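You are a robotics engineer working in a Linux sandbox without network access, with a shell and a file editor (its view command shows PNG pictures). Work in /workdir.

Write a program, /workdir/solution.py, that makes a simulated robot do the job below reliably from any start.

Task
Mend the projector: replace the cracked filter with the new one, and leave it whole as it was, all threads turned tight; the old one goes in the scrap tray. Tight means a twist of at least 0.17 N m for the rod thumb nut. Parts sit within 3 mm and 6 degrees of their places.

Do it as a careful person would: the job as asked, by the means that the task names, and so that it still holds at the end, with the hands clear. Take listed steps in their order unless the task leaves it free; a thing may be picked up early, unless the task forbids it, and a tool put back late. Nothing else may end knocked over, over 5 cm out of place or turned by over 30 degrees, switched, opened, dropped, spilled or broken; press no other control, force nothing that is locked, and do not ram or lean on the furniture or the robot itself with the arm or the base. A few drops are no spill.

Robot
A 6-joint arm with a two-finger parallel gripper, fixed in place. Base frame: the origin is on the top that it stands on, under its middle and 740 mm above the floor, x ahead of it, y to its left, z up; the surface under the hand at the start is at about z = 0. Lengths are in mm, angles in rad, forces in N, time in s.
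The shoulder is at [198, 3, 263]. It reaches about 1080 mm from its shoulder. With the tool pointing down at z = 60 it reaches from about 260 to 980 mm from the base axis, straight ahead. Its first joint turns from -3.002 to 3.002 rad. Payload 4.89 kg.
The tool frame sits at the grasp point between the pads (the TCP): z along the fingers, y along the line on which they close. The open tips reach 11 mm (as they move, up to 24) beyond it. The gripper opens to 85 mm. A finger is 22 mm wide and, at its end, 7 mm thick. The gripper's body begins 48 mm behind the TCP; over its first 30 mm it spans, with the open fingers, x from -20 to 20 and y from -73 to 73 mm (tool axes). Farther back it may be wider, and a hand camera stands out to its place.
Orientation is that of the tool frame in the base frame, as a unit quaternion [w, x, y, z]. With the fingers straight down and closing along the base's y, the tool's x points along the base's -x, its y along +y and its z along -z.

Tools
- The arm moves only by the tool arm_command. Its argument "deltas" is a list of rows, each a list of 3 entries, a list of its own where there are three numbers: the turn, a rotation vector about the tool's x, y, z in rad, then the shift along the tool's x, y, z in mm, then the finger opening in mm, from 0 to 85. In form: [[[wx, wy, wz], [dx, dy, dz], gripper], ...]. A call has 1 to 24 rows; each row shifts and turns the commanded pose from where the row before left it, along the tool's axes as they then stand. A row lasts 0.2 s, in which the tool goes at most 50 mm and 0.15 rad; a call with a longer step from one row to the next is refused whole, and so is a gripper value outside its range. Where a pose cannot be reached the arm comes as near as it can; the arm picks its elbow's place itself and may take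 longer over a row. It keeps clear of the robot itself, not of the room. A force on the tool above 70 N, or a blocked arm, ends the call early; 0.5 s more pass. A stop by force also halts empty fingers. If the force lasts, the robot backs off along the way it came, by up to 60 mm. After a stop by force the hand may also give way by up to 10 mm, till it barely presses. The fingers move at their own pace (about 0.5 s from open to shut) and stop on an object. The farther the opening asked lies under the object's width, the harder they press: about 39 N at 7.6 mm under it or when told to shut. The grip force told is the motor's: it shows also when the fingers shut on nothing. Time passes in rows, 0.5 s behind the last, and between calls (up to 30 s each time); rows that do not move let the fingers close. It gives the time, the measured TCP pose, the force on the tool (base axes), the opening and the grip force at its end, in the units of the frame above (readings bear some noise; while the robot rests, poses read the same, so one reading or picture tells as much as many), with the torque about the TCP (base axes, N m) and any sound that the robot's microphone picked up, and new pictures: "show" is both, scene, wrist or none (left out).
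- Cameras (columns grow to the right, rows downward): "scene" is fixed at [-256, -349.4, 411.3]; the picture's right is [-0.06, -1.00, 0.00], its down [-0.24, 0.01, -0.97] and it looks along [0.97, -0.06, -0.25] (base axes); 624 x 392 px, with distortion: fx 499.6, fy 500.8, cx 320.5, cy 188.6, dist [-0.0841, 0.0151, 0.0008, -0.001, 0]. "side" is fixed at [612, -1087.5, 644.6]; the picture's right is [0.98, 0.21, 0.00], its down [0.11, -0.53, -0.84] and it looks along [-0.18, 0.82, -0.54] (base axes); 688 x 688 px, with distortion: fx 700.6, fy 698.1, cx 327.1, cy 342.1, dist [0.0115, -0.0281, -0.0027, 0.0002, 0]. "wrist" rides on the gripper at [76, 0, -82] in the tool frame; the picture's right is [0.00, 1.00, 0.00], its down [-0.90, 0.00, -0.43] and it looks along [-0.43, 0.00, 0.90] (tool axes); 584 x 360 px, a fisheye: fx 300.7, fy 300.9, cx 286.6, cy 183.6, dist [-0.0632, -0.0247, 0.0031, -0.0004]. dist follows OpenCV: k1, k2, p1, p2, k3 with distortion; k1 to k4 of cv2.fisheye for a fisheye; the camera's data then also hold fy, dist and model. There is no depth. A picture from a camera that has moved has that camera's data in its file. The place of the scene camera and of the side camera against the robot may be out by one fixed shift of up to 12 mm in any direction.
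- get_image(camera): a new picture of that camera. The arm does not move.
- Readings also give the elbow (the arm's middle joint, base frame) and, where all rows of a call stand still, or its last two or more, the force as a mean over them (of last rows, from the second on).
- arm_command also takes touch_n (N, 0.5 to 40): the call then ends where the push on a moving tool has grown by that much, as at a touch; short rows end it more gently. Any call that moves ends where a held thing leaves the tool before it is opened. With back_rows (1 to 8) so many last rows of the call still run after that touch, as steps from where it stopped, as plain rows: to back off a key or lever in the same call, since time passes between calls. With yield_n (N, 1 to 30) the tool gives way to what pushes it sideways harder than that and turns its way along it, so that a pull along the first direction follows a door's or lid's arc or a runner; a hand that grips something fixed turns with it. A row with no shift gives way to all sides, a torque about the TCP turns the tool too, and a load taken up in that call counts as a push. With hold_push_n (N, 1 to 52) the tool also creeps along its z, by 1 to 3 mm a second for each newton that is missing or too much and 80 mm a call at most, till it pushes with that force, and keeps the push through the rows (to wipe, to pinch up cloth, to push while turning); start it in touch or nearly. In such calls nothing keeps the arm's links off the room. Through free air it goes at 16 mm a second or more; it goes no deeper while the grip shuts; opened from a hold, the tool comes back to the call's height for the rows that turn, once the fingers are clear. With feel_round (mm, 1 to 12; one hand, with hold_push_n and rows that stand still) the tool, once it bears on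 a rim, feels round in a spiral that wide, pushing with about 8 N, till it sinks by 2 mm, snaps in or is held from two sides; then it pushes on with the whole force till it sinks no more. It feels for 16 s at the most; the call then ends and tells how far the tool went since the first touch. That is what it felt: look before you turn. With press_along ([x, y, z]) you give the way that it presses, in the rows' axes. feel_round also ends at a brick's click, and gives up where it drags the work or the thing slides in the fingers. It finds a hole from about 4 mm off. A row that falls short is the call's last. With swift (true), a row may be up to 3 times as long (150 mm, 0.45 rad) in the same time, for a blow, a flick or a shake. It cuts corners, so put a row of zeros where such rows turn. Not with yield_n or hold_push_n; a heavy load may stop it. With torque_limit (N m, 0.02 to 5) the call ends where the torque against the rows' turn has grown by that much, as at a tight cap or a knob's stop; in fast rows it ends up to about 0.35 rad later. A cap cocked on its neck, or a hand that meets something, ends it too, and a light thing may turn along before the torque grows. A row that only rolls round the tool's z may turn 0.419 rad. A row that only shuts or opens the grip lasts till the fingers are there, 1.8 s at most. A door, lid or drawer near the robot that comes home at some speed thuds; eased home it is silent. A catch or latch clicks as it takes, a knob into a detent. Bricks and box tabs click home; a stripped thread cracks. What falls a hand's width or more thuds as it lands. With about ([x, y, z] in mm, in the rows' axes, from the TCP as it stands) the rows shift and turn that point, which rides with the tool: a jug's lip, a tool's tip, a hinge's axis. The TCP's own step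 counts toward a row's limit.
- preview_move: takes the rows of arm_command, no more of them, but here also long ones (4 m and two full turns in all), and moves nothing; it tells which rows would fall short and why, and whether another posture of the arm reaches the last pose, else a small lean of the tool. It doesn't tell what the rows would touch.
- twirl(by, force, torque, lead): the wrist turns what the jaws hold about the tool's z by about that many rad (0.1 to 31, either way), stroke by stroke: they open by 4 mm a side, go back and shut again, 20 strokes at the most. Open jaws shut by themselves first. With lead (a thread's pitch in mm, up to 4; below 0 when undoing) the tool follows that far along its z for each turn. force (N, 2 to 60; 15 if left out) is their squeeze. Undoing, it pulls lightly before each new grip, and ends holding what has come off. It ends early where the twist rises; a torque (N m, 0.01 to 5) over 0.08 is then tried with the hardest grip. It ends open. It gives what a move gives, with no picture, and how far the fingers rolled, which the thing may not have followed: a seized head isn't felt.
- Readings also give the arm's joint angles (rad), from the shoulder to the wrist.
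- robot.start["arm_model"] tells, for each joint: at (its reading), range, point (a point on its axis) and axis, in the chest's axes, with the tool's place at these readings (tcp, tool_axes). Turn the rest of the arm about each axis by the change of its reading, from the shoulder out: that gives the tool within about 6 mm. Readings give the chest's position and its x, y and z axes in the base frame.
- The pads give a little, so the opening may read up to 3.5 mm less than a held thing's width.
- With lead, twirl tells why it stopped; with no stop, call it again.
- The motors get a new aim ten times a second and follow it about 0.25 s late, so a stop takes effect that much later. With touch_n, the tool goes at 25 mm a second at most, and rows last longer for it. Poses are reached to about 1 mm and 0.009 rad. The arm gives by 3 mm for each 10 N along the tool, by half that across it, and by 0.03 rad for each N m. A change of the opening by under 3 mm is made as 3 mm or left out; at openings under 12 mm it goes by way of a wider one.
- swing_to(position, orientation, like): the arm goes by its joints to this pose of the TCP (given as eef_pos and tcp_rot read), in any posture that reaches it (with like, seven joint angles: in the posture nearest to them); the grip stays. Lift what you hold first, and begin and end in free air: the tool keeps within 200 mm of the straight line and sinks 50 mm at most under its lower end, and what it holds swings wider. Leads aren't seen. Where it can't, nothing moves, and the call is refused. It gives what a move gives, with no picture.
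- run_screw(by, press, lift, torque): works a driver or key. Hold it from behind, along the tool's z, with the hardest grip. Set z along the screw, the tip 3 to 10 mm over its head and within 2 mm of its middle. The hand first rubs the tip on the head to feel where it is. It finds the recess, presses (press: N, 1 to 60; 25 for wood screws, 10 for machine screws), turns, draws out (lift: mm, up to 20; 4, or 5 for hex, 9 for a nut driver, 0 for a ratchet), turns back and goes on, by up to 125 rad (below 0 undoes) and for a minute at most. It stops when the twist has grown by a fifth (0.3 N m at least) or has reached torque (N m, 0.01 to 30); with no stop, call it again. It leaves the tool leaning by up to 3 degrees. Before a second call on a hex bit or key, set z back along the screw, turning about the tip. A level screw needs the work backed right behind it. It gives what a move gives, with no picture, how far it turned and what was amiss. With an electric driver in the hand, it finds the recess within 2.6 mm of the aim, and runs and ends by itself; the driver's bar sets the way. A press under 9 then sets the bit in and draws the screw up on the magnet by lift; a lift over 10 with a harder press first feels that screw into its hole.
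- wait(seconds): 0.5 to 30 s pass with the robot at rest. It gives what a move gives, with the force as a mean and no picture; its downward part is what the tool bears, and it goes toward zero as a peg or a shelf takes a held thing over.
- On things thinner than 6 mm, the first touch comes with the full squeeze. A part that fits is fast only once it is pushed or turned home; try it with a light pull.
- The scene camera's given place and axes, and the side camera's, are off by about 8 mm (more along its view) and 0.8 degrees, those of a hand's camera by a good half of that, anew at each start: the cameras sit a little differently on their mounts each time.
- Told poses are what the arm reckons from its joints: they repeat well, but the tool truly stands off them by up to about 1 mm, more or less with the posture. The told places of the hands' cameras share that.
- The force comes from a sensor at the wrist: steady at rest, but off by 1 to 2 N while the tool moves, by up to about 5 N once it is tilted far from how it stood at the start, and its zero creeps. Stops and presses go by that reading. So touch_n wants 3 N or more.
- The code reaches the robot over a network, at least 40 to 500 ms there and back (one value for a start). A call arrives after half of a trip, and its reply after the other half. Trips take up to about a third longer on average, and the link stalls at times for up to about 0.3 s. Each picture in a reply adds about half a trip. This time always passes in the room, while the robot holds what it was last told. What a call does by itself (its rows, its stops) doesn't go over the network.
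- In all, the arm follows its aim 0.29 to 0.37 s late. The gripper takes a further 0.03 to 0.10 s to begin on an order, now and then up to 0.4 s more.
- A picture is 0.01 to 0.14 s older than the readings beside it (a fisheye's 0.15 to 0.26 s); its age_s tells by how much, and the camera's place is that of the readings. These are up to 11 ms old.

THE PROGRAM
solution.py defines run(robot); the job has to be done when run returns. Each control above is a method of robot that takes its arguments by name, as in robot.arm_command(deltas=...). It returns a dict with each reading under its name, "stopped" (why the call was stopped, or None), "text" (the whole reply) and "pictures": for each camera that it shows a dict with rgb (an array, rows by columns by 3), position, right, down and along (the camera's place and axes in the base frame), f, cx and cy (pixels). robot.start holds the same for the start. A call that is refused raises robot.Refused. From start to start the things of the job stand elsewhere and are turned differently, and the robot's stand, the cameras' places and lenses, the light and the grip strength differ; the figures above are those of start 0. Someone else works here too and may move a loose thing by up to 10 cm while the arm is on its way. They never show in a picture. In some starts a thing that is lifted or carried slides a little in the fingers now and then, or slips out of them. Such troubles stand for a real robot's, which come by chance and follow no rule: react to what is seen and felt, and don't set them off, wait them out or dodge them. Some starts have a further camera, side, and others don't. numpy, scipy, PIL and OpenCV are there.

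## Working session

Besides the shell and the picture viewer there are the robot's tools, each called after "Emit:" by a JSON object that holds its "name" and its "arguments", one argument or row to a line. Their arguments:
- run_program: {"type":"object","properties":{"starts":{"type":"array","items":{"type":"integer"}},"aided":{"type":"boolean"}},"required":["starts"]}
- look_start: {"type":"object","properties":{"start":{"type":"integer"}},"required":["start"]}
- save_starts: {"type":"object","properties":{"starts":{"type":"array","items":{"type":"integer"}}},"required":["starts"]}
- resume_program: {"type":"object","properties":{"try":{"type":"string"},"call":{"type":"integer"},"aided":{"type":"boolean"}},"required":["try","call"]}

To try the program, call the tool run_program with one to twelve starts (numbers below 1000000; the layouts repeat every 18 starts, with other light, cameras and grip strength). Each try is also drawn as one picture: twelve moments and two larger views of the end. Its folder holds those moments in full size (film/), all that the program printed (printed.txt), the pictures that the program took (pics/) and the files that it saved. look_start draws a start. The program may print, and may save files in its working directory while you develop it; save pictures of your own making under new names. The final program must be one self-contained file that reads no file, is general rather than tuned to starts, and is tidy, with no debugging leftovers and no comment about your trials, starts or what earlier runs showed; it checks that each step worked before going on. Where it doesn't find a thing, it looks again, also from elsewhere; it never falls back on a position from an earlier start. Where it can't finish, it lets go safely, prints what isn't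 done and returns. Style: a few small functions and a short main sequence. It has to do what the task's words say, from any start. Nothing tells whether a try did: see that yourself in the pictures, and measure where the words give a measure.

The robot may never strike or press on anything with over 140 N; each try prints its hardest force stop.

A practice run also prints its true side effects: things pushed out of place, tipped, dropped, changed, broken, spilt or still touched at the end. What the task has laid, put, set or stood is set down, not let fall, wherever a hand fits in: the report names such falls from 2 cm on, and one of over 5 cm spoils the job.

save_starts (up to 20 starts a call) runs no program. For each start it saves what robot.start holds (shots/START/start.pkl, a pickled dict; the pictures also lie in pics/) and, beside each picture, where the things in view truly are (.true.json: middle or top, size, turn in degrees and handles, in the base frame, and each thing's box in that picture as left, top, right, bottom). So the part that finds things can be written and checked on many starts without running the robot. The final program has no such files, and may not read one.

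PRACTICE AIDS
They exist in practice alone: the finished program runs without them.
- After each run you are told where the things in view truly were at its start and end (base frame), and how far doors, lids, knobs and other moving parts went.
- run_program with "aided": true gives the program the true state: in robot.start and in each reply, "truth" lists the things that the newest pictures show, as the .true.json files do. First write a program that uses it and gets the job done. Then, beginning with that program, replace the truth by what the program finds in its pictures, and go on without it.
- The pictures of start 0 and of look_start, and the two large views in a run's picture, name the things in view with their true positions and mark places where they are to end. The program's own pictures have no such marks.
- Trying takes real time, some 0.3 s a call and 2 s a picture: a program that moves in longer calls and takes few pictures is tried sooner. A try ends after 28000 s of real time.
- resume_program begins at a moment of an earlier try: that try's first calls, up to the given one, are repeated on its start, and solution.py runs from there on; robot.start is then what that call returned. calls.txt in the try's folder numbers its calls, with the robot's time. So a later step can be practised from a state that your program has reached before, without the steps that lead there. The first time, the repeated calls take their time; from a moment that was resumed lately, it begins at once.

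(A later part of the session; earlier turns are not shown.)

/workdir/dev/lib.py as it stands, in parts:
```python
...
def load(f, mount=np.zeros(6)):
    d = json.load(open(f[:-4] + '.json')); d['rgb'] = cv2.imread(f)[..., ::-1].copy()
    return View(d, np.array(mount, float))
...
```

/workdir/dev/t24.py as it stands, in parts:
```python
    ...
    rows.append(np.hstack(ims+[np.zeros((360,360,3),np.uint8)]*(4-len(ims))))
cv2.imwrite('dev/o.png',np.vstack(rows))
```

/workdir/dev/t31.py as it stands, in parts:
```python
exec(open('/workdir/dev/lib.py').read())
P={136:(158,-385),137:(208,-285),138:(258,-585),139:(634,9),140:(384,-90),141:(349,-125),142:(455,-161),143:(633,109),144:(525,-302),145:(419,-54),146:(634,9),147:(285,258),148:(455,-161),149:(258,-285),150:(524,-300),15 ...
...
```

Emit:
{"name": "resume_program", "arguments": {
  "try": "runs/038_start148",
  "call": 517,
  "aided": true
}}

```text
start 148: the program ran to its end; ended at 2083 s after 96 calls; force stops 0; side effects: none; picture: runs/041_start148/film.png
truly, at the start (base frame, mm): grating plate middle [455.0, -161.0, 49.0], turned -45.0 degrees; lens plate middle [455.0, -161.0, 67.0], turned -45.0 degrees; new filter middle [490.0, -319.0, 9.0], turned -81.0 degrees; rod thumb nut middle [431.0, -136.0, 101.0], turned -45.0 degrees; rod thumb nut middle [479.0, -185.0, 101.0], turned -45.0 degrees; cracked filter middle [455.0, -161.0, 85.0], turned -45.0 degrees; scrap tray top [607.0, -235.0, 4.0], turned -45.0 degrees; red plug middle [338.0, 126.0, 8.0], turned -45.0 degrees; projector leaflet middle [701.0, -33.0, 133.0], turned -35.0 degrees; green plug middle [306.0, 160.0, 8.0], turned -45.0 degrees; yellow plug middle [273.0, 193.0, 8.0], turned -45.0 degrees
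truly, at the end (base frame, mm): grating plate middle [455.0, -161.0, 49.0], turned -45.0 degrees; lens plate middle [455.0, -161.0, 67.0], turned -45.0 degrees; new filter middle [455.0, -161.0, 85.0], turned 135.0 degrees; rod thumb nut middle [479.0, -185.0, 101.0], turned -67.0 degrees; rod thumb nut middle [431.0, -136.0, 101.0], turned 169.0 degrees; cracked filter middle [607.0, -235.0, 13.0], turned -45.0 degrees; scrap tray top [607.0, -235.0, 4.0], turned -45.0 degrees; scrap tray middle [607.0, -235.0, 11.0], turned -45.0 degrees; projector leaflet middle [701.0, -33.0, 133.0], turned -35.0 degrees; red plug middle [338.0, 126.0, 8.0], turned -45.0 degrees; green plug middle [306.0, 160.0, 8.0], turned -45.0 degrees; yellow plug middle [273.0, 193.0, 8.0], turned -45.0 degrees
(degrees short of where the program left it, N m): [(45, 0.05), (42, 0.04), (38, 0.06), (35, 0.06), (31, 0.08), (28, 0.11), (24, 0.08), (21, 0.15), (18, 0.14), (14, 0.15), (12, 0.22), (9, 0.21), (6, 0.27), (4, 0.32), (1, 0.28), (1, 0.25), (0, 0.18), (0, 0.21), (0, 0.17), (0, 0.29), (-1, 0.3), (-2, 0.35), (-3, 0.38), (-3, 0.25)]
(degrees short of where the program left it, N m): [(37, 0.08), (34, 0.1), (31, 0.08), (28, 0.14), (26, 0.1), (23, 0.11), (20, 0.15), (18, 0.17), (16, 0.25), (13, 0.2), (11, 0.32), (8, 0.29), (8, 0.17), (8, 0.22), (7, 0.15), (7, 0.18), (7, 0.27), (6, 0.08), (6, 0.3), (5, 0.29), (5, 0.23), (5, 0.17), (4, 0.13), (4, 0.13)]
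```

Emit:
{"name": "resume_program", "arguments": {
  "try": "runs/038_start153",
  "call": 389,
  "aided": true
}}

```text
start 153: the program ran to its end; ended at 1892 s after 100 calls; force stops 0; side effects: none; picture: runs/042_start153/film.png
truly, at the start (base frame, mm): grating plate middle [258.0, -285.0, 49.0], turned -90.0 degrees; lens plate middle [258.0, -285.0, 67.0], turned -90.0 degrees; new filter middle [122.0, -346.0, 9.0], turned -53.0 degrees; rod thumb nut middle [258.0, -251.0, 101.0], turned -90.0 degrees; rod thumb nut middle [258.0, -319.0, 101.0], turned -90.0 degrees; cracked filter middle [258.0, -285.0, 85.0], turned -90.0 degrees; scrap tray top [313.0, -445.0, 4.0], turned -90.0 degrees; red plug middle [378.0, 0.0, 8.0], turned -90.0 degrees; green plug middle [379.0, 47.0, 8.0], turned -90.0 degrees; projector leaflet middle [557.0, -391.0, 133.0], turned -97.0 degrees
truly, at the end (base frame, mm): grating plate middle [258.0, -285.0, 49.0], turned -90.0 degrees; lens plate middle [258.0, -285.0, 67.0], turned -90.0 degrees; new filter middle [258.0, -285.0, 85.0], turned -90.0 degrees; rod thumb nut middle [258.0, -319.0, 101.0], turned -38.0 degrees; rod thumb nut middle [258.0, -251.0, 101.0], turned -33.0 degrees; cracked filter middle [313.0, -446.0, 13.0], turned -90.0 degrees; scrap tray top [313.0, -445.0, 4.0], turned -90.0 degrees; scrap tray middle [313.0, -445.0, 11.0], turned -90.0 degrees; red plug middle [378.0, 0.0, 8.0], turned -90.0 degrees; projector leaflet middle [557.0, -391.0, 133.0], turned -97.0 degrees; green plug middle [379.0, 47.0, 8.0], turned -90.0 degrees; yellow plug middle [379.0, 94.0, 8.0], turned -90.0 degrees
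(degrees short of where the program left it, N m): [(42, 0.05), (39, 0.08), (35, 0.08), (32, 0.07), (29, 0.08), (25, 0.07), (22, 0.16), (19, 0.14), (16, 0.17), (14, 0.17), (11, 0.19), (9, 0.21), (6, 0.26), (4, 0.28), (3, 0.31), (2, 0.32), (1, 0.28), (1, 0.08), (1, 0.15), (1, 0.06), (1, 0.15), (0, 0.22), (0, 0.3), (0, 0.21)]
(degrees short of where the program left it, N m): [(23, 0.15), (21, 0.16), (18, 0.14), (16, 0.14), (13, 0.28), (11, 0.16), (8, 0.35), (7, 0.21), (6, 0.21), (6, 0.17), (6, 0.19), (6, 0.22), (5, 0.29), (5, 0.28), (4, 0.36), (4, 0.28), (3, 0.22), (3, 0.19), (3, 0.11), (3, 0.14), (3, 0.24), (3, 0.24), (2, 0.28), (2, 0.16)]
```

```bash
cd /workdir; cp dev/final_036.py solution.py
```

```text
(no output)
```

```bash
cd /workdir; cmp solution.py runs/038_start148/solution.py && cmp solution.py runs/037_start136/solution.py && echo identical
```

```text
identical
```

Emit:
{"name": "run_program", "arguments": {
  "starts": [160,161,162,163,164,165,166,167,168,169,170,171]
}}

```text
start 160: the program ran to its end; ended at 1725 s after 378 calls; force stops 0; side effects: none; picture: runs/043_start160/film.png
truly, at the start (base frame, mm): grating plate middle [455.0, -161.0, 49.0], turned -45.0 degrees; lens plate middle [455.0, -161.0, 67.0], turned -45.0 degrees; new filter middle [461.0, -395.0, 9.0], turned -148.0 degrees; rod thumb nut middle [431.0, -136.0, 101.0], turned -45.0 degrees; rod thumb nut middle [479.0, -185.0, 101.0], turned -45.0 degrees; cracked filter middle [455.0, -161.0, 85.0], turned -45.0 degrees; scrap tray top [607.0, -235.0, 4.0], turned -45.0 degrees; projector leaflet middle [732.0, -47.0, 133.0], turned -42.0 degrees
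truly, at the end (base frame, mm): grating plate middle [455.0, -161.0, 49.0], turned -45.0 degrees; lens plate middle [455.0, -161.0, 67.0], turned -45.0 degrees; new filter middle [455.0, -161.0, 85.0], turned -45.0 degrees; rod thumb nut middle [479.0, -185.0, 101.0], turned 62.0 degrees; rod thumb nut middle [431.0, -136.0, 101.0], turned -156.0 degrees; cracked filter middle [607.0, -235.0, 13.0], turned -45.0 degrees; scrap tray top [607.0, -235.0, 4.0], turned -45.0 degrees; scrap tray middle [607.0, -235.0, 11.0], turned -45.0 degrees; projector leaflet middle [732.0, -47.0, 133.0], turned -42.0 degrees; red plug middle [338.0, 126.0, 8.0], turned -45.0 degrees; green plug middle [306.0, 160.0, 8.0], turned -45.0 degrees; yellow plug middle [273.0, 193.0, 8.0], turned -45.0 degrees
The projector is mended.

start 161: the program ran to its end; ended at 1380 s after 364 calls; force stops 0; side effects: none; picture: runs/043_start161/film.png
truly, at the start (base frame, mm): grating plate middle [633.0, 109.0, 49.0], turned 0.0 degrees; lens plate middle [633.0, 109.0, 67.0], turned 0.0 degrees; new filter middle [931.0, 162.0, 9.0], turned -151.0 degrees; rod thumb nut middle [599.0, 109.0, 102.0], turned 0.0 degrees; rod thumb nut middle [667.0, 109.0, 102.0], turned 0.0 degrees; cracked filter middle [633.0, 109.0, 85.0], turned 0.0 degrees; scrap tray top [656.0, 209.0, 4.0], turned 179.0 degrees; red plug middle [348.0, 228.0, 8.0], turned 0.0 degrees; green plug middle [301.0, 230.0, 8.0], turned 0.0 degrees; yellow plug middle [254.0, 230.0, 8.0], turned 0.0 degrees; projector leaflet middle [648.0, 405.0, 133.0], turned 2.0 degrees; scrap tray middle [656.0, 209.0, 11.0], turned 179.0 degrees
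truly, at the end (base frame, mm): grating plate middle [633.0, 109.0, 49.0], turned 0.0 degrees; lens plate middle [633.0, 109.0, 67.0], turned 0.0 degrees; new filter middle [633.0, 108.0, 85.0], turned -180.0 degrees; rod thumb nut middle [599.0, 109.0, 101.0], turned 122.0 degrees; rod thumb nut middle [667.0, 109.0, 101.0], turned -30.0 degrees; cracked filter middle [657.0, 208.0, 13.0], turned -1.0 degrees; scrap tray top [657.0, 209.0, 4.0], turned 179.0 degrees; scrap tray middle [657.0, 209.0, 11.0], turned 179.0 degrees; projector leaflet middle [648.0, 405.0, 133.0], turned 2.0 degrees; red plug middle [348.0, 228.0, 8.0], turned 0.0 degrees; green plug middle [301.0, 230.0, 8.0], turned 0.0 degrees; yellow plug middle [254.0, 230.0, 8.0], turned 0.0 degrees
The projector is mended.

start 162: the program ran to its end; ended at 1490 s after 407 calls; force stops 0; side effects: none; picture: runs/043_start162/film.png
truly, at the start (base frame, mm): grating plate middle [524.0, -300.0, 49.0], turned -45.0 degrees; lens plate middle [524.0, -300.0, 67.0], turned -45.0 degrees; new filter middle [532.0, -509.0, 9.0], turned 64.0 degrees; rod thumb nut middle [500.0, -276.0, 102.0], turned -45.0 degrees; rod thumb nut middle [548.0, -324.0, 102.0], turned -45.0 degrees; cracked filter middle [524.0, -300.0, 85.0], turned -45.0 degrees; scrap tray top [676.0, -375.0, 4.0], turned -45.0 degrees
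truly, at the end (base frame, mm): grating plate middle [524.0, -300.0, 49.0], turned -45.0 degrees; lens plate middle [524.0, -300.0, 67.0], turned -45.0 degrees; new filter middle [524.0, -301.0, 85.0], turned 135.0 degrees; rod thumb nut middle [548.0, -324.0, 101.0], turned -111.0 degrees; rod thumb nut middle [500.0, -276.0, 101.0], turned -72.0 degrees; cracked filter middle [676.0, -375.0, 13.0], turned -45.0 degrees; scrap tray top [676.0, -375.0, 4.0], turned -45.0 degrees; scrap tray middle [676.0, -375.0, 11.0], turned -45.0 degrees; projector leaflet middle [772.0, -187.0, 133.0], turned -50.0 degrees; red plug middle [407.0, -14.0, 8.0], turned -45.0 degrees; green plug middle [375.0, 20.0, 8.0], turned -45.0 degrees; yellow plug middle [342.0, 53.0, 8.0], turned -45.0 degrees
fit nut: the thing is not where it was seen
The projector is mended.

start 163: the program ran to its end; ended at 1466 s after 354 calls; force stops 0; side effects: none; picture: runs/043_start163/film.png
truly, at the start (base frame, mm): grating plate middle [419.0, -54.0, 49.0], turned -45.0 degrees; lens plate middle [419.0, -54.0, 67.0], turned -45.0 degrees; new filter middle [368.0, -244.0, 9.0], turned 61.0 degrees; rod thumb nut middle [395.0, -30.0, 101.0], turned -45.0 degrees; rod thumb nut middle [443.0, -78.0, 101.0], turned -45.0 degrees; cracked filter middle [419.0, -54.0, 85.0], turned -45.0 degrees; scrap tray top [571.0, -129.0, 4.0], turned -45.0 degrees
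truly, at the end (base frame, mm): grating plate middle [419.0, -54.0, 49.0], turned -45.0 degrees; lens plate middle [419.0, -54.0, 67.0], turned -45.0 degrees; new filter middle [419.0, -55.0, 85.0], turned 135.0 degrees; rod thumb nut middle [395.0, -30.0, 101.0], turned -35.0 degrees; rod thumb nut middle [443.0, -78.0, 101.0], turned 94.0 degrees; cracked filter middle [571.0, -128.0, 13.0], turned -45.0 degrees; scrap tray top [572.0, -129.0, 4.0], turned -45.0 degrees; scrap tray middle [572.0, -129.0, 11.0], turned -45.0 degrees; projector leaflet middle [678.0, 90.0, 133.0], turned -49.0 degrees; red plug middle [302.0, 232.0, 8.0], turned -45.0 degrees; green plug middle [270.0, 266.0, 8.0], turned -45.0 degrees; yellow plug middle [237.0, 299.0, 8.0], turned -45.0 degrees
The projector is mended.

start 164: the program ran to its end; ended at 1507 s after 386 calls; force stops 0; side effects: none; picture: runs/043_start164/film.png
truly, at the start (base frame, mm): grating plate middle [634.0, 9.0, 49.0], turned 0.0 degrees; lens plate middle [634.0, 9.0, 67.0], turned 0.0 degrees; new filter middle [791.0, -78.0, 9.0], turned 128.0 degrees; rod thumb nut middle [600.0, 9.0, 102.0], turned 0.0 degrees; rod thumb nut middle [668.0, 9.0, 102.0], turned 0.0 degrees; cracked filter middle [634.0, 9.0, 85.0], turned 0.0 degrees; scrap tray top [785.0, 55.0, 4.0], turned 10.0 degrees; projector leaflet middle [652.0, 269.0, 133.0], turned -7.0 degrees; scrap tray middle [785.0, 55.0, 11.0], turned 10.0 degrees; red plug middle [348.0, 128.0, 8.0], turned 0.0 degrees; green plug middle [301.0, 130.0, 8.0], turned 0.0 degrees; yellow plug middle [254.0, 130.0, 8.0], turned 0.0 degrees
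truly, at the end (base frame, mm): grating plate middle [634.0, 9.0, 49.0], turned 0.0 degrees; lens plate middle [634.0, 9.0, 67.0], turned 0.0 degrees; new filter middle [633.0, 9.0, 85.0], turned -180.0 degrees; rod thumb nut middle [600.0, 9.0, 101.0], turned -43.0 degrees; rod thumb nut middle [668.0, 9.0, 101.0], turned -63.0 degrees; cracked filter middle [785.0, 55.0, 13.0], turned 10.0 degrees; scrap tray top [786.0, 55.0, 4.0], turned 10.0 degrees; scrap tray middle [786.0, 55.0, 11.0], turned 10.0 degrees; projector leaflet middle [652.0, 269.0, 133.0], turned -7.0 degrees; red plug middle [348.0, 128.0, 8.0], turned 0.0 degrees; green plug middle [301.0, 130.0, 8.0], turned 0.0 degrees; yellow plug middle [254.0, 130.0, 8.0], turned 0.0 degrees
fit nut: the part slipped out of the fingers
The projector is mended.

start 165: the program ran to its end; ended at 1648 s after 470 calls; force stops 0; side effects: none; picture: runs/043_start165/film.png
truly, at the start (base frame, mm): grating plate middle [285.0, 258.0, 49.0], turned 0.0 degrees; lens plate middle [285.0, 258.0, 67.0], turned 0.0 degrees; new filter middle [438.0, 90.0, 9.0], turned -11.0 degrees; rod thumb nut middle [251.0, 258.0, 101.0], turned 0.0 degrees; rod thumb nut middle [319.0, 258.0, 101.0], turned 0.0 degrees; cracked filter middle [285.0, 258.0, 85.0], turned 0.0 degrees; scrap tray top [417.0, 318.0, 4.0], turned 149.0 degrees
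truly, at the end (base frame, mm): grating plate middle [285.0, 258.0, 49.0], turned 0.0 degrees; lens plate middle [285.0, 258.0, 67.0], turned 0.0 degrees; new filter middle [285.0, 258.0, 85.0], turned 0.0 degrees; rod thumb nut middle [319.0, 258.0, 101.0], turned -16.0 degrees; rod thumb nut middle [251.0, 258.0, 101.0], turned 148.0 degrees; cracked filter middle [417.0, 318.0, 13.0], turned -31.0 degrees; scrap tray top [417.0, 318.0, 4.0], turned 149.0 degrees; scrap tray middle [417.0, 318.0, 11.0], turned 149.0 degrees; projector leaflet middle [262.0, 534.0, 133.0], turned -7.0 degrees; red plug middle [0.0, 378.0, 8.0], turned 0.0 degrees; green plug middle [-47.0, 380.0, 8.0], turned 0.0 degrees; yellow plug middle [-94.0, 380.0, 8.0], turned 0.0 degrees
fit filter: the part slipped out of the fingers
The projector is mended.

start 166: the program ran to its end; ended at 1489 s after 366 calls; force stops 0; side effects: none; picture: runs/043_start166/film.png
truly, at the start (base frame, mm): grating plate middle [455.0, -161.0, 49.0], turned -45.0 degrees; lens plate middle [455.0, -161.0, 67.0], turned -45.0 degrees; new filter middle [490.0, -319.0, 9.0], turned -81.0 degrees; rod thumb nut middle [431.0, -136.0, 101.0], turned -45.0 degrees; rod thumb nut middle [479.0, -185.0, 101.0], turned -45.0 degrees; cracked filter middle [455.0, -161.0, 85.0], turned -45.0 degrees; scrap tray top [607.0, -235.0, 4.0], turned -45.0 degrees; scrap tray middle [607.0, -235.0, 11.0], turned -45.0 degrees
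truly, at the end (base frame, mm): grating plate middle [455.0, -161.0, 49.0], turned -45.0 degrees; lens plate middle [455.0, -161.0, 67.0], turned -45.0 degrees; new filter middle [455.0, -161.0, 85.0], turned -45.0 degrees; rod thumb nut middle [431.0, -136.0, 101.0], turned -94.0 degrees; rod thumb nut middle [479.0, -185.0, 101.0], turned 33.0 degrees; cracked filter middle [607.0, -235.0, 13.0], turned -45.0 degrees; scrap tray top [607.0, -235.0, 4.0], turned -45.0 degrees; scrap tray middle [607.0, -235.0, 11.0], turned -45.0 degrees; projector leaflet middle [701.0, -33.0, 133.0], turned -35.0 degrees; red plug middle [338.0, 126.0, 8.0], turned -45.0 degrees; green plug middle [306.0, 160.0, 8.0], turned -45.0 degrees; yellow plug middle [273.0, 193.0, 8.0], turned -45.0 degrees
fit nut: the thing is not where it was seen
The projector is mended.

start 167: the program ran to its end; ended at 1618 s after 440 calls; force stops 0; side effects: none; picture: runs/043_start167/film.png
truly, at the start (base frame, mm): grating plate middle [258.0, -285.0, 49.0], turned -90.0 degrees; lens plate middle [258.0, -285.0, 67.0], turned -90.0 degrees; new filter middle [80.0, -404.0, 9.0], turned -179.0 degrees; rod thumb nut middle [258.0, -251.0, 101.0], turned -90.0 degrees; rod thumb nut middle [258.0, -319.0, 101.0], turned -90.0 degrees; cracked filter middle [258.0, -285.0, 85.0], turned -90.0 degrees; scrap tray top [209.0, -445.0, 4.0], turned -8.0 degrees; scrap tray middle [209.0, -445.0, 11.0], turned -8.0 degrees
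truly, at the end (base frame, mm): grating plate middle [258.0, -285.0, 49.0], turned -90.0 degrees; lens plate middle [258.0, -285.0, 67.0], turned -90.0 degrees; new filter middle [258.0, -285.0, 85.0], turned -90.0 degrees; rod thumb nut middle [258.0, -319.0, 101.0], turned -121.0 degrees; rod thumb nut middle [258.0, -251.0, 101.0], turned -100.0 degrees; cracked filter middle [209.0, -445.0, 13.0], turned -8.0 degrees; scrap tray top [209.0, -445.0, 4.0], turned -8.0 degrees; projector leaflet middle [467.0, -266.0, 133.0], turned -81.0 degrees; scrap tray middle [209.0, -445.0, 11.0], turned -8.0 degrees; red plug middle [378.0, 0.0, 8.0], turned -90.0 degrees; green plug middle [379.0, 47.0, 8.0], turned -90.0 degrees; yellow plug middle [379.0, 94.0, 8.0], turned -90.0 degrees
The projector is mended.

start 168: the program ran to its end; ended at 1426 s after 350 calls; force stops 0; side effects: none; picture: runs/043_start168/film.png
truly, at the start (base frame, mm): grating plate middle [525.0, -302.0, 49.0], turned -45.0 degrees; lens plate middle [525.0, -302.0, 67.0], turned -45.0 degrees; new filter middle [594.0, -249.0, 9.0], turned 146.0 degrees; rod thumb nut middle [501.0, -278.0, 102.0], turned -45.0 degrees; rod thumb nut middle [549.0, -326.0, 102.0], turned -45.0 degrees; cracked filter middle [525.0, -302.0, 85.0], turned -45.0 degrees; scrap tray top [677.0, -376.0, 4.0], turned -45.0 degrees
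truly, at the end (base frame, mm): grating plate middle [525.0, -302.0, 49.0], turned -45.0 degrees; lens plate middle [525.0, -302.0, 67.0], turned -45.0 degrees; new filter middle [525.0, -302.0, 85.0], turned 135.0 degrees; rod thumb nut middle [501.0, -278.0, 101.0], turned -53.0 degrees; rod thumb nut middle [549.0, -326.0, 101.0], turned -77.0 degrees; cracked filter middle [678.0, -376.0, 13.0], turned -45.0 degrees; scrap tray top [678.0, -376.0, 4.0], turned -45.0 degrees; projector leaflet middle [729.0, -151.0, 133.0], turned -43.0 degrees; scrap tray middle [678.0, -376.0, 11.0], turned -45.0 degrees; red plug middle [409.0, -16.0, 8.0], turned -45.0 degrees; green plug middle [377.0, 19.0, 8.0], turned -45.0 degrees; yellow plug middle [343.0, 52.0, 8.0], turned -45.0 degrees
The projector is mended.

start 169: the program ran to its end; ended at 9277 s after 3037 calls; force stops 0; side effects: none; picture: runs/043_start169/film.png
truly, at the start (base frame, mm): grating plate middle [633.0, 209.0, 49.0], turned 0.0 degrees; lens plate middle [633.0, 209.0, 67.0], turned 0.0 degrees; new filter middle [690.0, 86.0, 9.0], turned 54.0 degrees; rod thumb nut middle [599.0, 209.0, 102.0], turned 0.0 degrees; rod thumb nut middle [667.0, 209.0, 102.0], turned 0.0 degrees; cracked filter middle [633.0, 209.0, 85.0], turned 0.0 degrees; scrap tray top [871.0, 148.0, 4.0], turned 124.0 degrees; red plug middle [348.0, 328.0, 8.0], turned 0.0 degrees; green plug middle [301.0, 330.0, 8.0], turned 0.0 degrees; yellow plug middle [254.0, 330.0, 8.0], turned 0.0 degrees; projector leaflet middle [679.0, 493.0, 133.0], turned 10.0 degrees
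truly, at the end (base frame, mm): grating plate middle [633.0, 209.0, 49.0], turned 0.0 degrees; lens plate middle [633.0, 209.0, 67.0], turned 0.0 degrees; new filter middle [741.0, -36.0, 42.0], turned 69.0 degrees; rod thumb nut middle [479.0, 210.0, 8.0], turned -2.0 degrees; rod thumb nut middle [755.0, -18.0, 8.0], turned -174.0 degrees; cracked filter middle [871.0, 147.0, 13.0], turned -55.0 degrees; scrap tray top [872.0, 148.0, 4.0], turned 124.0 degrees; projector leaflet middle [696.0, 488.0, 133.0], turned -2.0 degrees; red plug middle [348.0, 328.0, 8.0], turned 0.0 degrees; green plug middle [301.0, 330.0, 8.0], turned 0.0 degrees; yellow plug middle [254.0, 330.0, 8.0], turned 0.0 degrees
take off nut: the part slipped out of the fingers
fit filter: the new filter is not to be seen
fit filter: the thing is not where it was seen
fit filter: the new filter is not to be seen
fit filter: the new filter is not to be seen
fit filter: the new filter is not to be seen
fit filter: the new filter is not to be seen
fit filter: the new filter is not to be seen
fit filter: the new filter is not to be seen
fit filter: the new filter is not to be seen
fit filter: the new filter is not to be seen
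fit filter: the new filter is not to be seen
fit filter: the new filter is not to be seen
fit filter: the new filter is not to be seen
fit filter: the arm was stopped on its way
fit filter: the arm was stopped on its way
fit filter: the arm was stopped on its way
fit filter: the arm was stopped on its way
fit filter: the arm was stopped on its way
fit filter: the arm was stopped on its way
fit filter: the arm was stopped on its way
fit filter: the arm was stopped on its way
fit filter: the arm was stopped on its way
fit filter: the arm was stopped on its way
withdraw: the arm was stopped on its way
Not done: fitting the new filter; screwing on the first nut; screwing on the second nut

start 170: the program ran to its end; ended at 1407 s after 358 calls; force stops 0; side effects: none; picture: runs/043_start170/film.png
truly, at the start (base frame, mm): grating plate middle [490.0, -125.0, 49.0], turned -45.0 degrees; lens plate middle [490.0, -125.0, 67.0], turned -45.0 degrees; new filter middle [499.0, -253.0, 9.0], turned -83.0 degrees; rod thumb nut middle [466.0, -101.0, 101.0], turned -45.0 degrees; rod thumb nut middle [514.0, -149.0, 101.0], turned -45.0 degrees; cracked filter middle [490.0, -125.0, 85.0], turned -45.0 degrees; scrap tray top [642.0, -199.0, 4.0], turned -45.0 degrees; projector leaflet middle [770.0, -1.0, 133.0], turned -41.0 degrees; scrap tray middle [642.0, -199.0, 11.0], turned -45.0 degrees
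truly, at the end (base frame, mm): grating plate middle [490.0, -125.0, 49.0], turned -45.0 degrees; lens plate middle [490.0, -125.0, 67.0], turned -45.0 degrees; new filter middle [490.0, -125.0, 85.0], turned 135.0 degrees; rod thumb nut middle [466.0, -101.0, 101.0], turned -91.0 degrees; rod thumb nut middle [514.0, -149.0, 101.0], turned 88.0 degrees; cracked filter middle [642.0, -200.0, 13.0], turned -45.0 degrees; scrap tray top [642.0, -199.0, 4.0], turned -45.0 degrees; scrap tray middle [642.0, -199.0, 11.0], turned -45.0 degrees; projector leaflet middle [770.0, -1.0, 133.0], turned -41.0 degrees; red plug middle [373.0, 161.0, 8.0], turned -45.0 degrees; green plug middle [341.0, 196.0, 8.0], turned -45.0 degrees; yellow plug middle [308.0, 229.0, 8.0], turned -45.0 degrees
The projector is mended.

start 171: the program ran to its end; ended at 1566 s after 404 calls; force stops 0; side effects: none; picture: runs/043_start171/film.png
truly, at the start (base frame, mm): grating plate middle [258.0, -285.0, 49.0], turned -90.0 degrees; lens plate middle [258.0, -285.0, 67.0], turned -90.0 degrees; new filter middle [122.0, -346.0, 9.0], turned -53.0 degrees; rod thumb nut middle [258.0, -251.0, 101.0], turned -90.0 degrees; rod thumb nut middle [258.0, -319.0, 101.0], turned -90.0 degrees; cracked filter middle [258.0, -285.0, 85.0], turned -90.0 degrees; scrap tray top [313.0, -445.0, 4.0], turned -90.0 degrees; projector leaflet middle [557.0, -391.0, 133.0], turned -97.0 degrees; scrap tray middle [313.0, -445.0, 11.0], turned -90.0 degrees
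truly, at the end (base frame, mm): grating plate middle [258.0, -285.0, 49.0], turned -90.0 degrees; lens plate middle [258.0, -285.0, 67.0], turned -90.0 degrees; new filter middle [258.0, -285.0, 85.0], turned -90.0 degrees; rod thumb nut middle [258.0, -319.0, 101.0], turned -133.0 degrees; rod thumb nut middle [258.0, -251.0, 101.0], turned 64.0 degrees; cracked filter middle [314.0, -445.0, 13.0], turned -90.0 degrees; scrap tray top [313.0, -445.0, 4.0], turned -90.0 degrees; scrap tray middle [313.0, -445.0, 11.0], turned -90.0 degrees; projector leaflet middle [557.0, -391.0, 133.0], turned -97.0 degrees; red plug middle [378.0, 0.0, 8.0], turned -90.0 degrees; green plug middle [379.0, 47.0, 8.0], turned -90.0 degrees; yellow plug middle [379.0, 94.0, 8.0], turned -90.0 degrees
fit nut: the part could not be lifted
The projector is mended.
```

View /workdir/runs/043_start169/film.png

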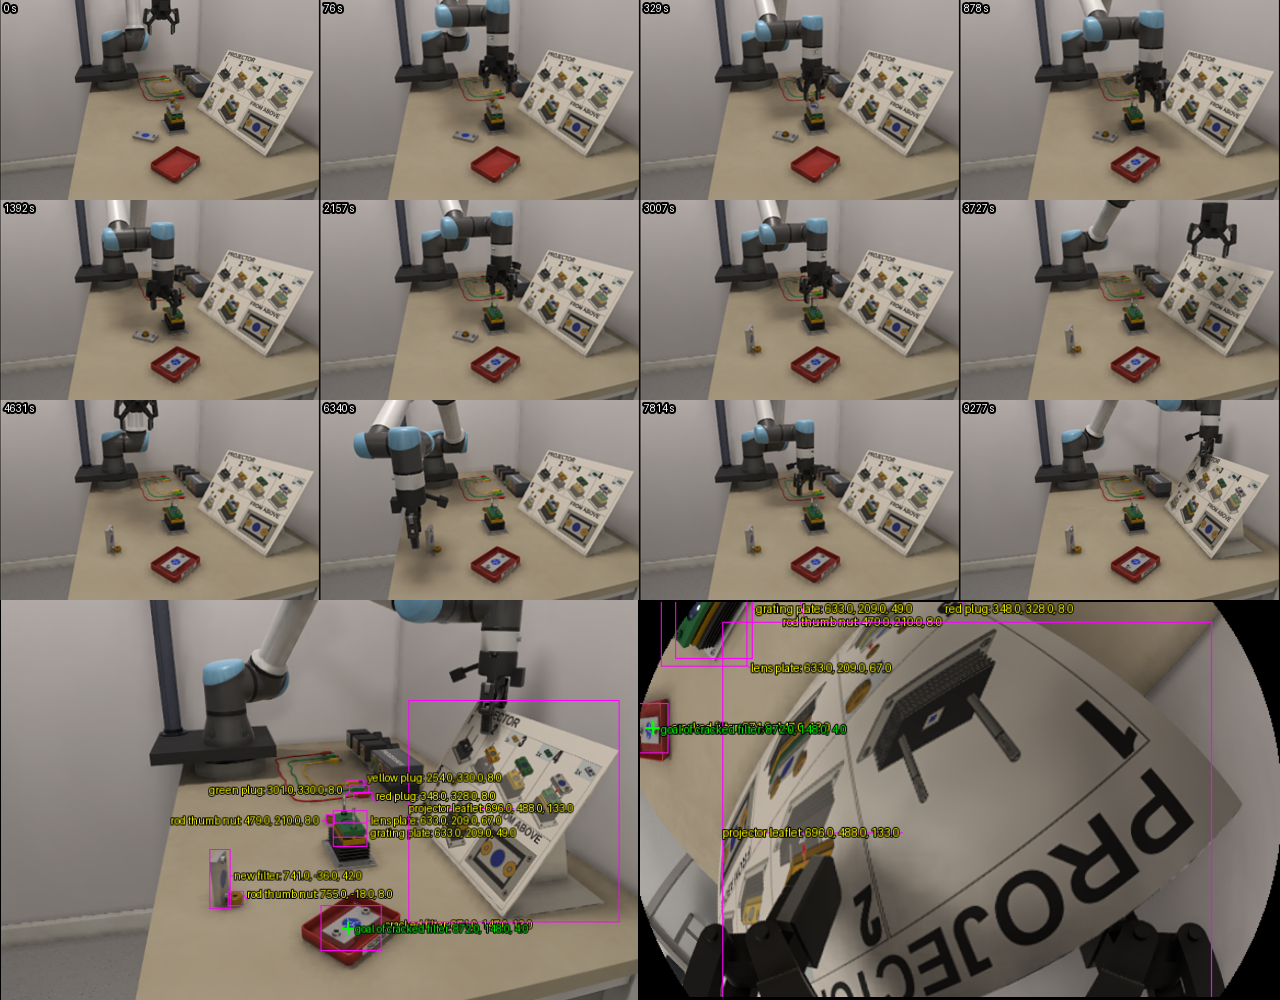

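```bash
cd /workdir; ls runs/043_start169/pics | wc -l; ls runs/043_start169/pics | head -8; ls runs/043_start169/film; grep -n twirl runs/043_start169/calls.txt; python3 - <<'E'
import json,glob
fs=sorted(glob.glob('/workdir/runs/043_start169/pics/*_wrist.json'),key=lambda f:int(f.split('/')[-1].split('_')[0]))
print(json.load(open(fs[5])).keys())
for f in fs[:75]:
    d=json.load(open(f)); print(f.split('/')[-1][:4],[round(x) for x in d['position']],end='; ')
E
```

```text
1658
000_scene.json
000_scene.png
000_side.json
000_side.png
000_wrist.json
000_wrist.png
004_wrist.json
004_wrist.png
00_0s.png
01_76s.png
02_329s.png
03_878s.png
04_1392s.png
05_2157s.png
06_3007s.png
07_3727s.png
08_4631s.png
09_6340s.png
10_7814s.png
11_9277s.png
50:50 159.5 s twirl
51:51 235.5 s twirl
52:52 279.7 s twirl
85:85 393.6 s twirl
86:86 468.5 s twirl
87:87 512.9 s twirl
dict_keys(['position', 'right', 'down', 'along', 'f', 'cx', 'cy', 'fy', 'dist', 'model', 'age_s'])
000_ [388, 198, 434]; 004_ [753, 30, 464]; 008_ [715, 225, 463]; 012_ [566, 95, 463]; 015_ [572, 206, 313]; 019_ [687, 271, 243]; 022_ [568, 269, 243]; 026_ [566, 267, 243]; 029_ [567, 146, 243]; 033_ [569, 145, 242]; 036_ [689, 147, 242]; 039_ [628, 151, 233]; 044_ [618, 267, 258]; 047_ [595, 184, 258]; 051_ [665, 131, 258]; 074_ [602, 250, 258]; 078_ [606, 163, 258]; 081_ [687, 134, 257]; 084_ [533, 248, 258]; 088_ [538, 162, 257]; 091_ [622, 136, 258]; 117_ [533, 248, 257]; 121_ [538, 161, 258]; 124_ [622, 135, 258]; 127_ [813, 209, 183]; 130_ [803, 122, 183]; 134_ [880, 83, 183]; 137_ [567, 250, 258]; 140_ [572, 163, 258]; 143_ [654, 136, 258]; 147_ [556, 209, 226]; 155_ [827, 211, 153]; 162_ [817, 205, 183]; 165_ [807, 120, 182]; 168_ [884, 79, 183]; 172_ [566, 248, 257]; 175_ [571, 161, 257]; 178_ [653, 134, 257]; 181_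 [816, 198, 183]; 184_ [806, 112, 182]; 187_ [882, 71, 183]; 191_ [567, 250, 257]; 194_ [571, 163, 257]; 197_ [653, 135, 258]; 200_ [816, 199, 182]; 203_ [806, 113, 183]; 206_ [882, 71, 182]; 210_ [561, 268, 220]; 213_ [569, 182, 220]; 216_ [652, 156, 219]; 219_ [609, 249, 193]; 222_ [612, 162, 192]; 225_ [693, 132, 220]; 229_ [639, 145, 183]; 232_ [625, 59, 183]; 235_ [700, 15, 183]; 238_ [536, 222, 218]; 241_ [538, 134, 219]; 244_ [620, 105, 219]; 254_ [714, 391, 389]; 263_ [716, 414, 303]; 273_ [812, 288, 251]; 276_ [668, 273, 182]; 279_ [672, 187, 182]; 283_ [754, 158, 219]; 286_ [485, 283, 182]; 289_ [499, 198, 219]; 292_ [584, 181, 183]; 295_ [410, 242, 183]; 298_ [425, 157, 183]; 301_ [510, 140, 183]; 305_ [528, 71, 463]; 308_ [463, 249, 463]; 313_ [852, 161, 183]; 316_ [836, 76, 184]; 
```

```bash
cd /workdir; export OMP_NUM_THREADS=1; cat > dev/t32.py <<'E'
exec(open('/workdir/dev/lib.py').read())
fs=sorted(glob.glob('runs/043_start169/pics/*_wrist.png'),key=lambda f:int(f.split('/')[-1].split('_')[0]))
T={int(l.split()[0]):float(l.split()[1]) for l in open('runs/043_start169/calls.txt')}
sel=[]
for f in fs:
    n=int(f.split('/')[-1].split('_')[0]); d=json.load(open(f[:-4]+'.json'))
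    if n<1400 and np.hypot(d['position'][0]-700,d['position'][1]-40)<130 and d['position'][2]<200: sel.append((n,f,d['position']))
print([(n,np.round(p).astype(int).tolist()) for n,f,p in sel])
ims=[]
for n,f,p in sel[:36]:
    im=cv2.resize(cv2.imread(f),(292,180),interpolation=cv2.INTER_AREA); cv2.putText(im,str(n),(3,16),0,.55,(0,0,255),2); ims.append(im)
ims+=[ims[0]*0]*(-len(ims)%6)
cv2.imwrite('dev/o.png',np.vstack([np.hstack(ims[i:i+6]) for i in range(0,len(ims),6)]))
E
python3 dev/t32.py; for r in runs/0{23,24,26,29,34}_*; do n=$(grep -c "not to be seen" $r/printed.txt); [ $n -gt 0 ] && echo $r $n $(tail -1 $r/printed.txt | cut -c1-60); done
```

```text
[(184, [806, 112, 182]), (203, [806, 113, 183]), (229, [639, 145, 183]), (232, [625, 59, 183]), (235, [700, 15, 183]), (398, [632, 2, 125]), (430, [659, 156, 183]), (433, [621, 78, 183]), (436, [679, 14, 183]), (454, [591, 96, 192]), (464, [673, 77, 192]), (538, [806, 113, 183]), (560, [622, 80, 192]), (582, [644, 134, 183]), (585, [629, 49, 183]), (588, [704, 3, 183]), (807, [770, 6, 183]), (810, [738, -2, 183]), (844, [668, 148, 183]), (847, [606, 87, 183]), (850, [642, 8, 183]), (856, [615, 137, 199]), (859, [658, 60, 183]), (887, [748, 58, 184]), (890, [678, 7, 183]), (893, [701, -77, 183]), (944, [754, 10, 183]), (975, [747, 8, 184]), (978, [735, -22, 183]), (993, [772, 2, 183]), (996, [674, -48, 182]), (999, [691, -6, 183]), (1035, [592, 96, 192]), (1038, [697, 19, 183]), (1041, [643, -48, 182]), (1044, [734, -83, 183]), (1161, [806, 113, 183]), (1177, [723, 1, 183]), (1180, [735, -41, 183]), (1192, [622, 79, 192]), (1214, [708, 22, 182]), (1217, [677, -59, 182]), (1223, [755, 11, 184]), (1226, [723, -69, 183]), (1229, [726, -24, 183]), (1276, [752, 10, 183]), (1378, [770, 6, 184]), (1381, [739, -2, 183])]
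runs/023_start104 1 The projector is mended.
runs/023_start105 2 The projector is mended.
runs/026_start122 1 The projector is mended.
runs/034_start227 1 Not done: putting the cracked filter in the tray; fitting th
```

View /workdir/dev/o.png

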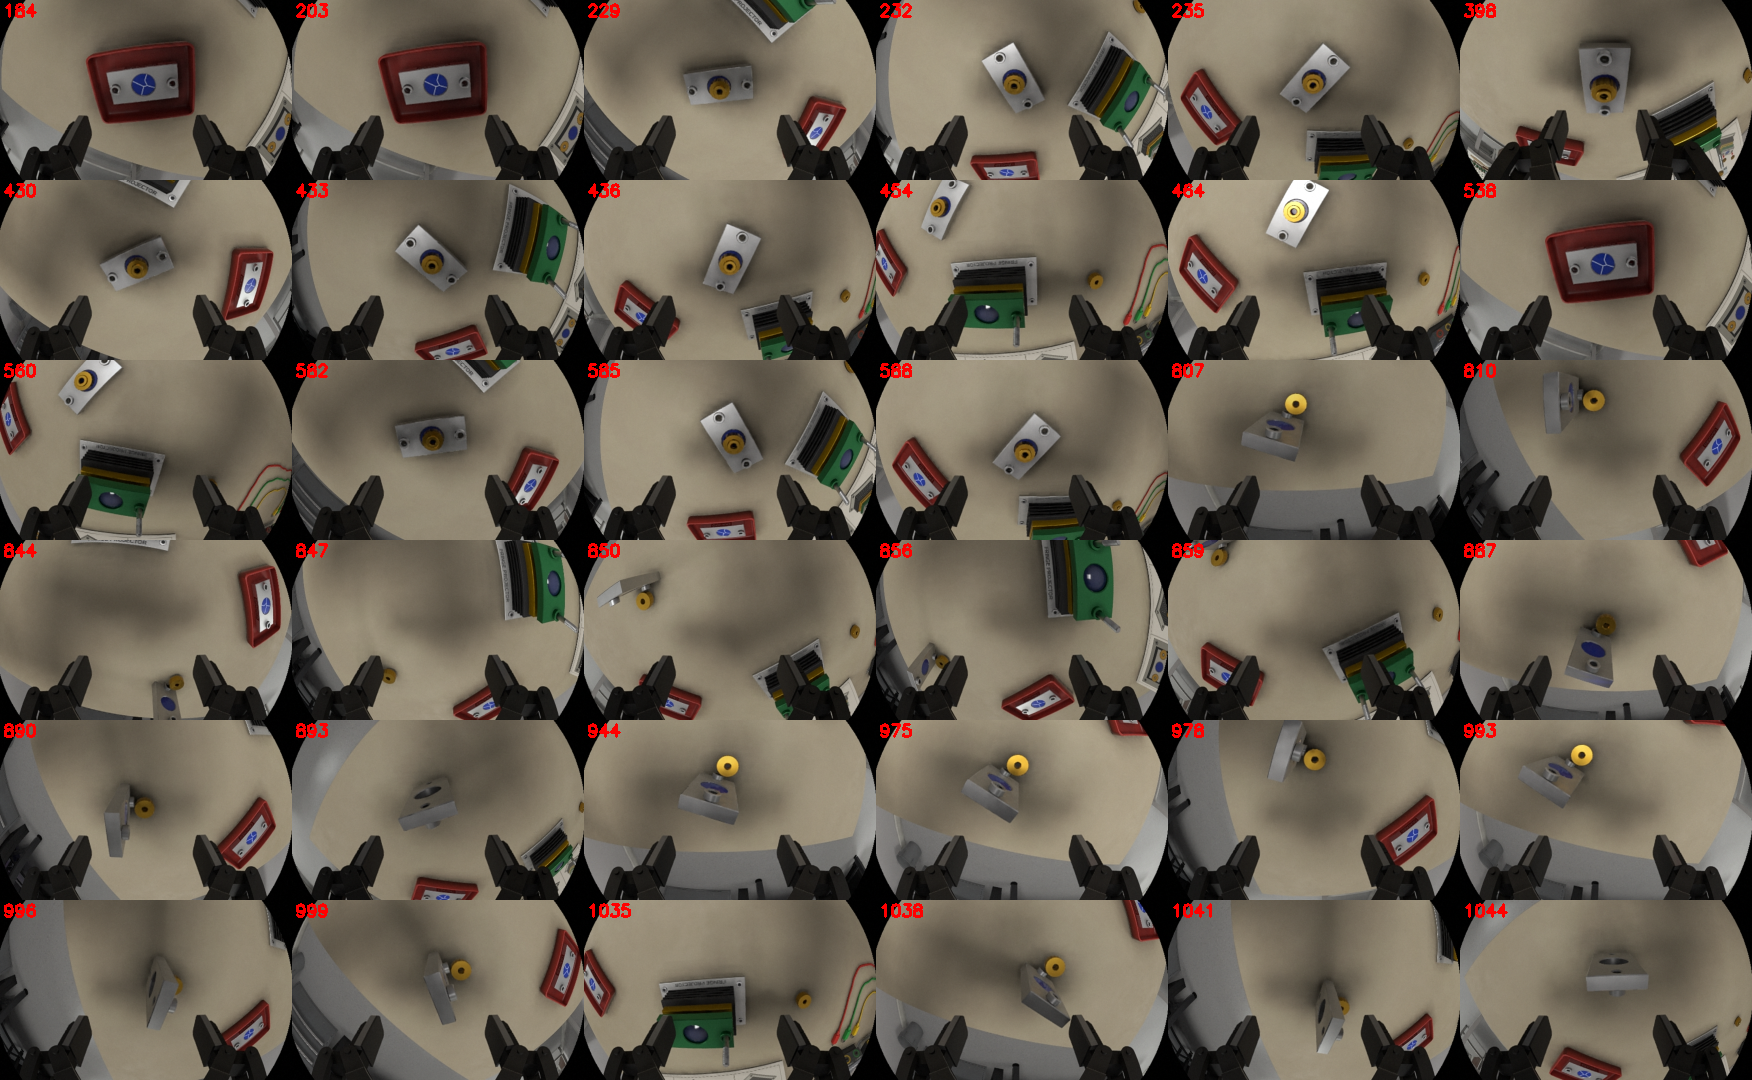

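```bash
cd /workdir; export OMP_NUM_THREADS=1; cat > dev/t33.py <<'E'
exec(open('/workdir/dev/lib.py').read())
fs=sorted(glob.glob('runs/043_start169/pics/*_wrist.png'),key=lambda f:int(f.split('/')[-1].split('_')[0]))
sel=[(int(f.split('/')[-1].split('_')[0]),f,json.load(open(f[:-4]+'.json'))['position']) for f in fs]
sel=[s for s in sel if 690<s[0]<812]
print([(n,np.round(p).astype(int).tolist()) for n,f,p in sel])
ims=[]
for n,f,p in sel[-24:]:
    im=cv2.resize(cv2.imread(f),(292,180),interpolation=cv2.INTER_AREA); cv2.putText(im,str(n),(3,16),0,.55,(0,0,255),2); ims.append(im)
ims+=[ims[0]*0]*(-len(ims)%6)
cv2.imwrite('dev/o.png',np.vstack([np.hstack(ims[i:i+6]) for i in range(0,len(ims),6)]))
E
python3 dev/t33.py; sed -n '170,215p' runs/043_start169/calls.txt | tr '\n' ';'
```

```text
[(693, [609, 137, 258]), (696, [857, 223, 183]), (699, [799, 158, 182]), (702, [839, 81, 182]), (706, [607, 300, 218]), (709, [564, 224, 192]), (712, [618, 156, 220]), (715, [646, 257, 192]), (718, [596, 186, 219]), (721, [645, 114, 219]), (724, [664, 312, 219]), (727, [619, 237, 220]), (730, [673, 169, 192]), (733, [592, 236, 219]), (736, [542, 165, 219]), (739, [590, 92, 219]), (744, [752, 164, 125]), (780, [600, 278, 260]), (783, [557, 205, 259]), (786, [608, 136, 258]), (789, [856, 222, 182]), (792, [800, 157, 183]), (795, [840, 80, 183]), (798, [608, 300, 218]), (801, [565, 224, 193]), (804, [618, 156, 219]), (807, [770, 6, 183]), (810, [738, -2, 183])]
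170 694.6 s arm_command;171 694.8 s preview_move;172 697.6 s arm_command;173 698.5 s arm_command;174 699.0 s preview_move;175 712.4 s arm_command;176 713.2 s arm_command;177 713.5 s preview_move;178 716.4 s arm_command;179 717.2 s arm_command;180 717.4 s preview_move;181 720.2 s arm_command;182 721.1 s arm_command;183 722.2 s preview_move;184 734.4 s arm_command;185 735.2 s arm_command;186 735.4 s preview_move;187 738.2 s arm_command;188 739.1 s arm_command;189 739.3 s preview_move;190 742.1 s arm_command;191 743.1 s arm_command;192 749.2 s preview_move;193 754.8 s arm_command;194 755.6 s arm_command;195 755.8 s preview_move;196 758.6 s arm_command;197 759.5 s arm_command;198 759.8 s preview_move;199 763.5 s arm_command;200 764.4 s arm_command;201 771.6 s preview_move;202 778.3 s arm_command;203 779.1 s arm_command;204 779.3 s preview_move;205 782.1 s arm_command;206 783.0 s arm_command;207 783.1 s preview_move;208 786.0 s arm_command;209 786.9 s arm_command;210 788.3 s preview_move;211 795.3 s arm_command;212 796.2 s arm_command;213 796.4 s preview_move;214 799.2 s arm_command;215 800.1 s arm_command;
```

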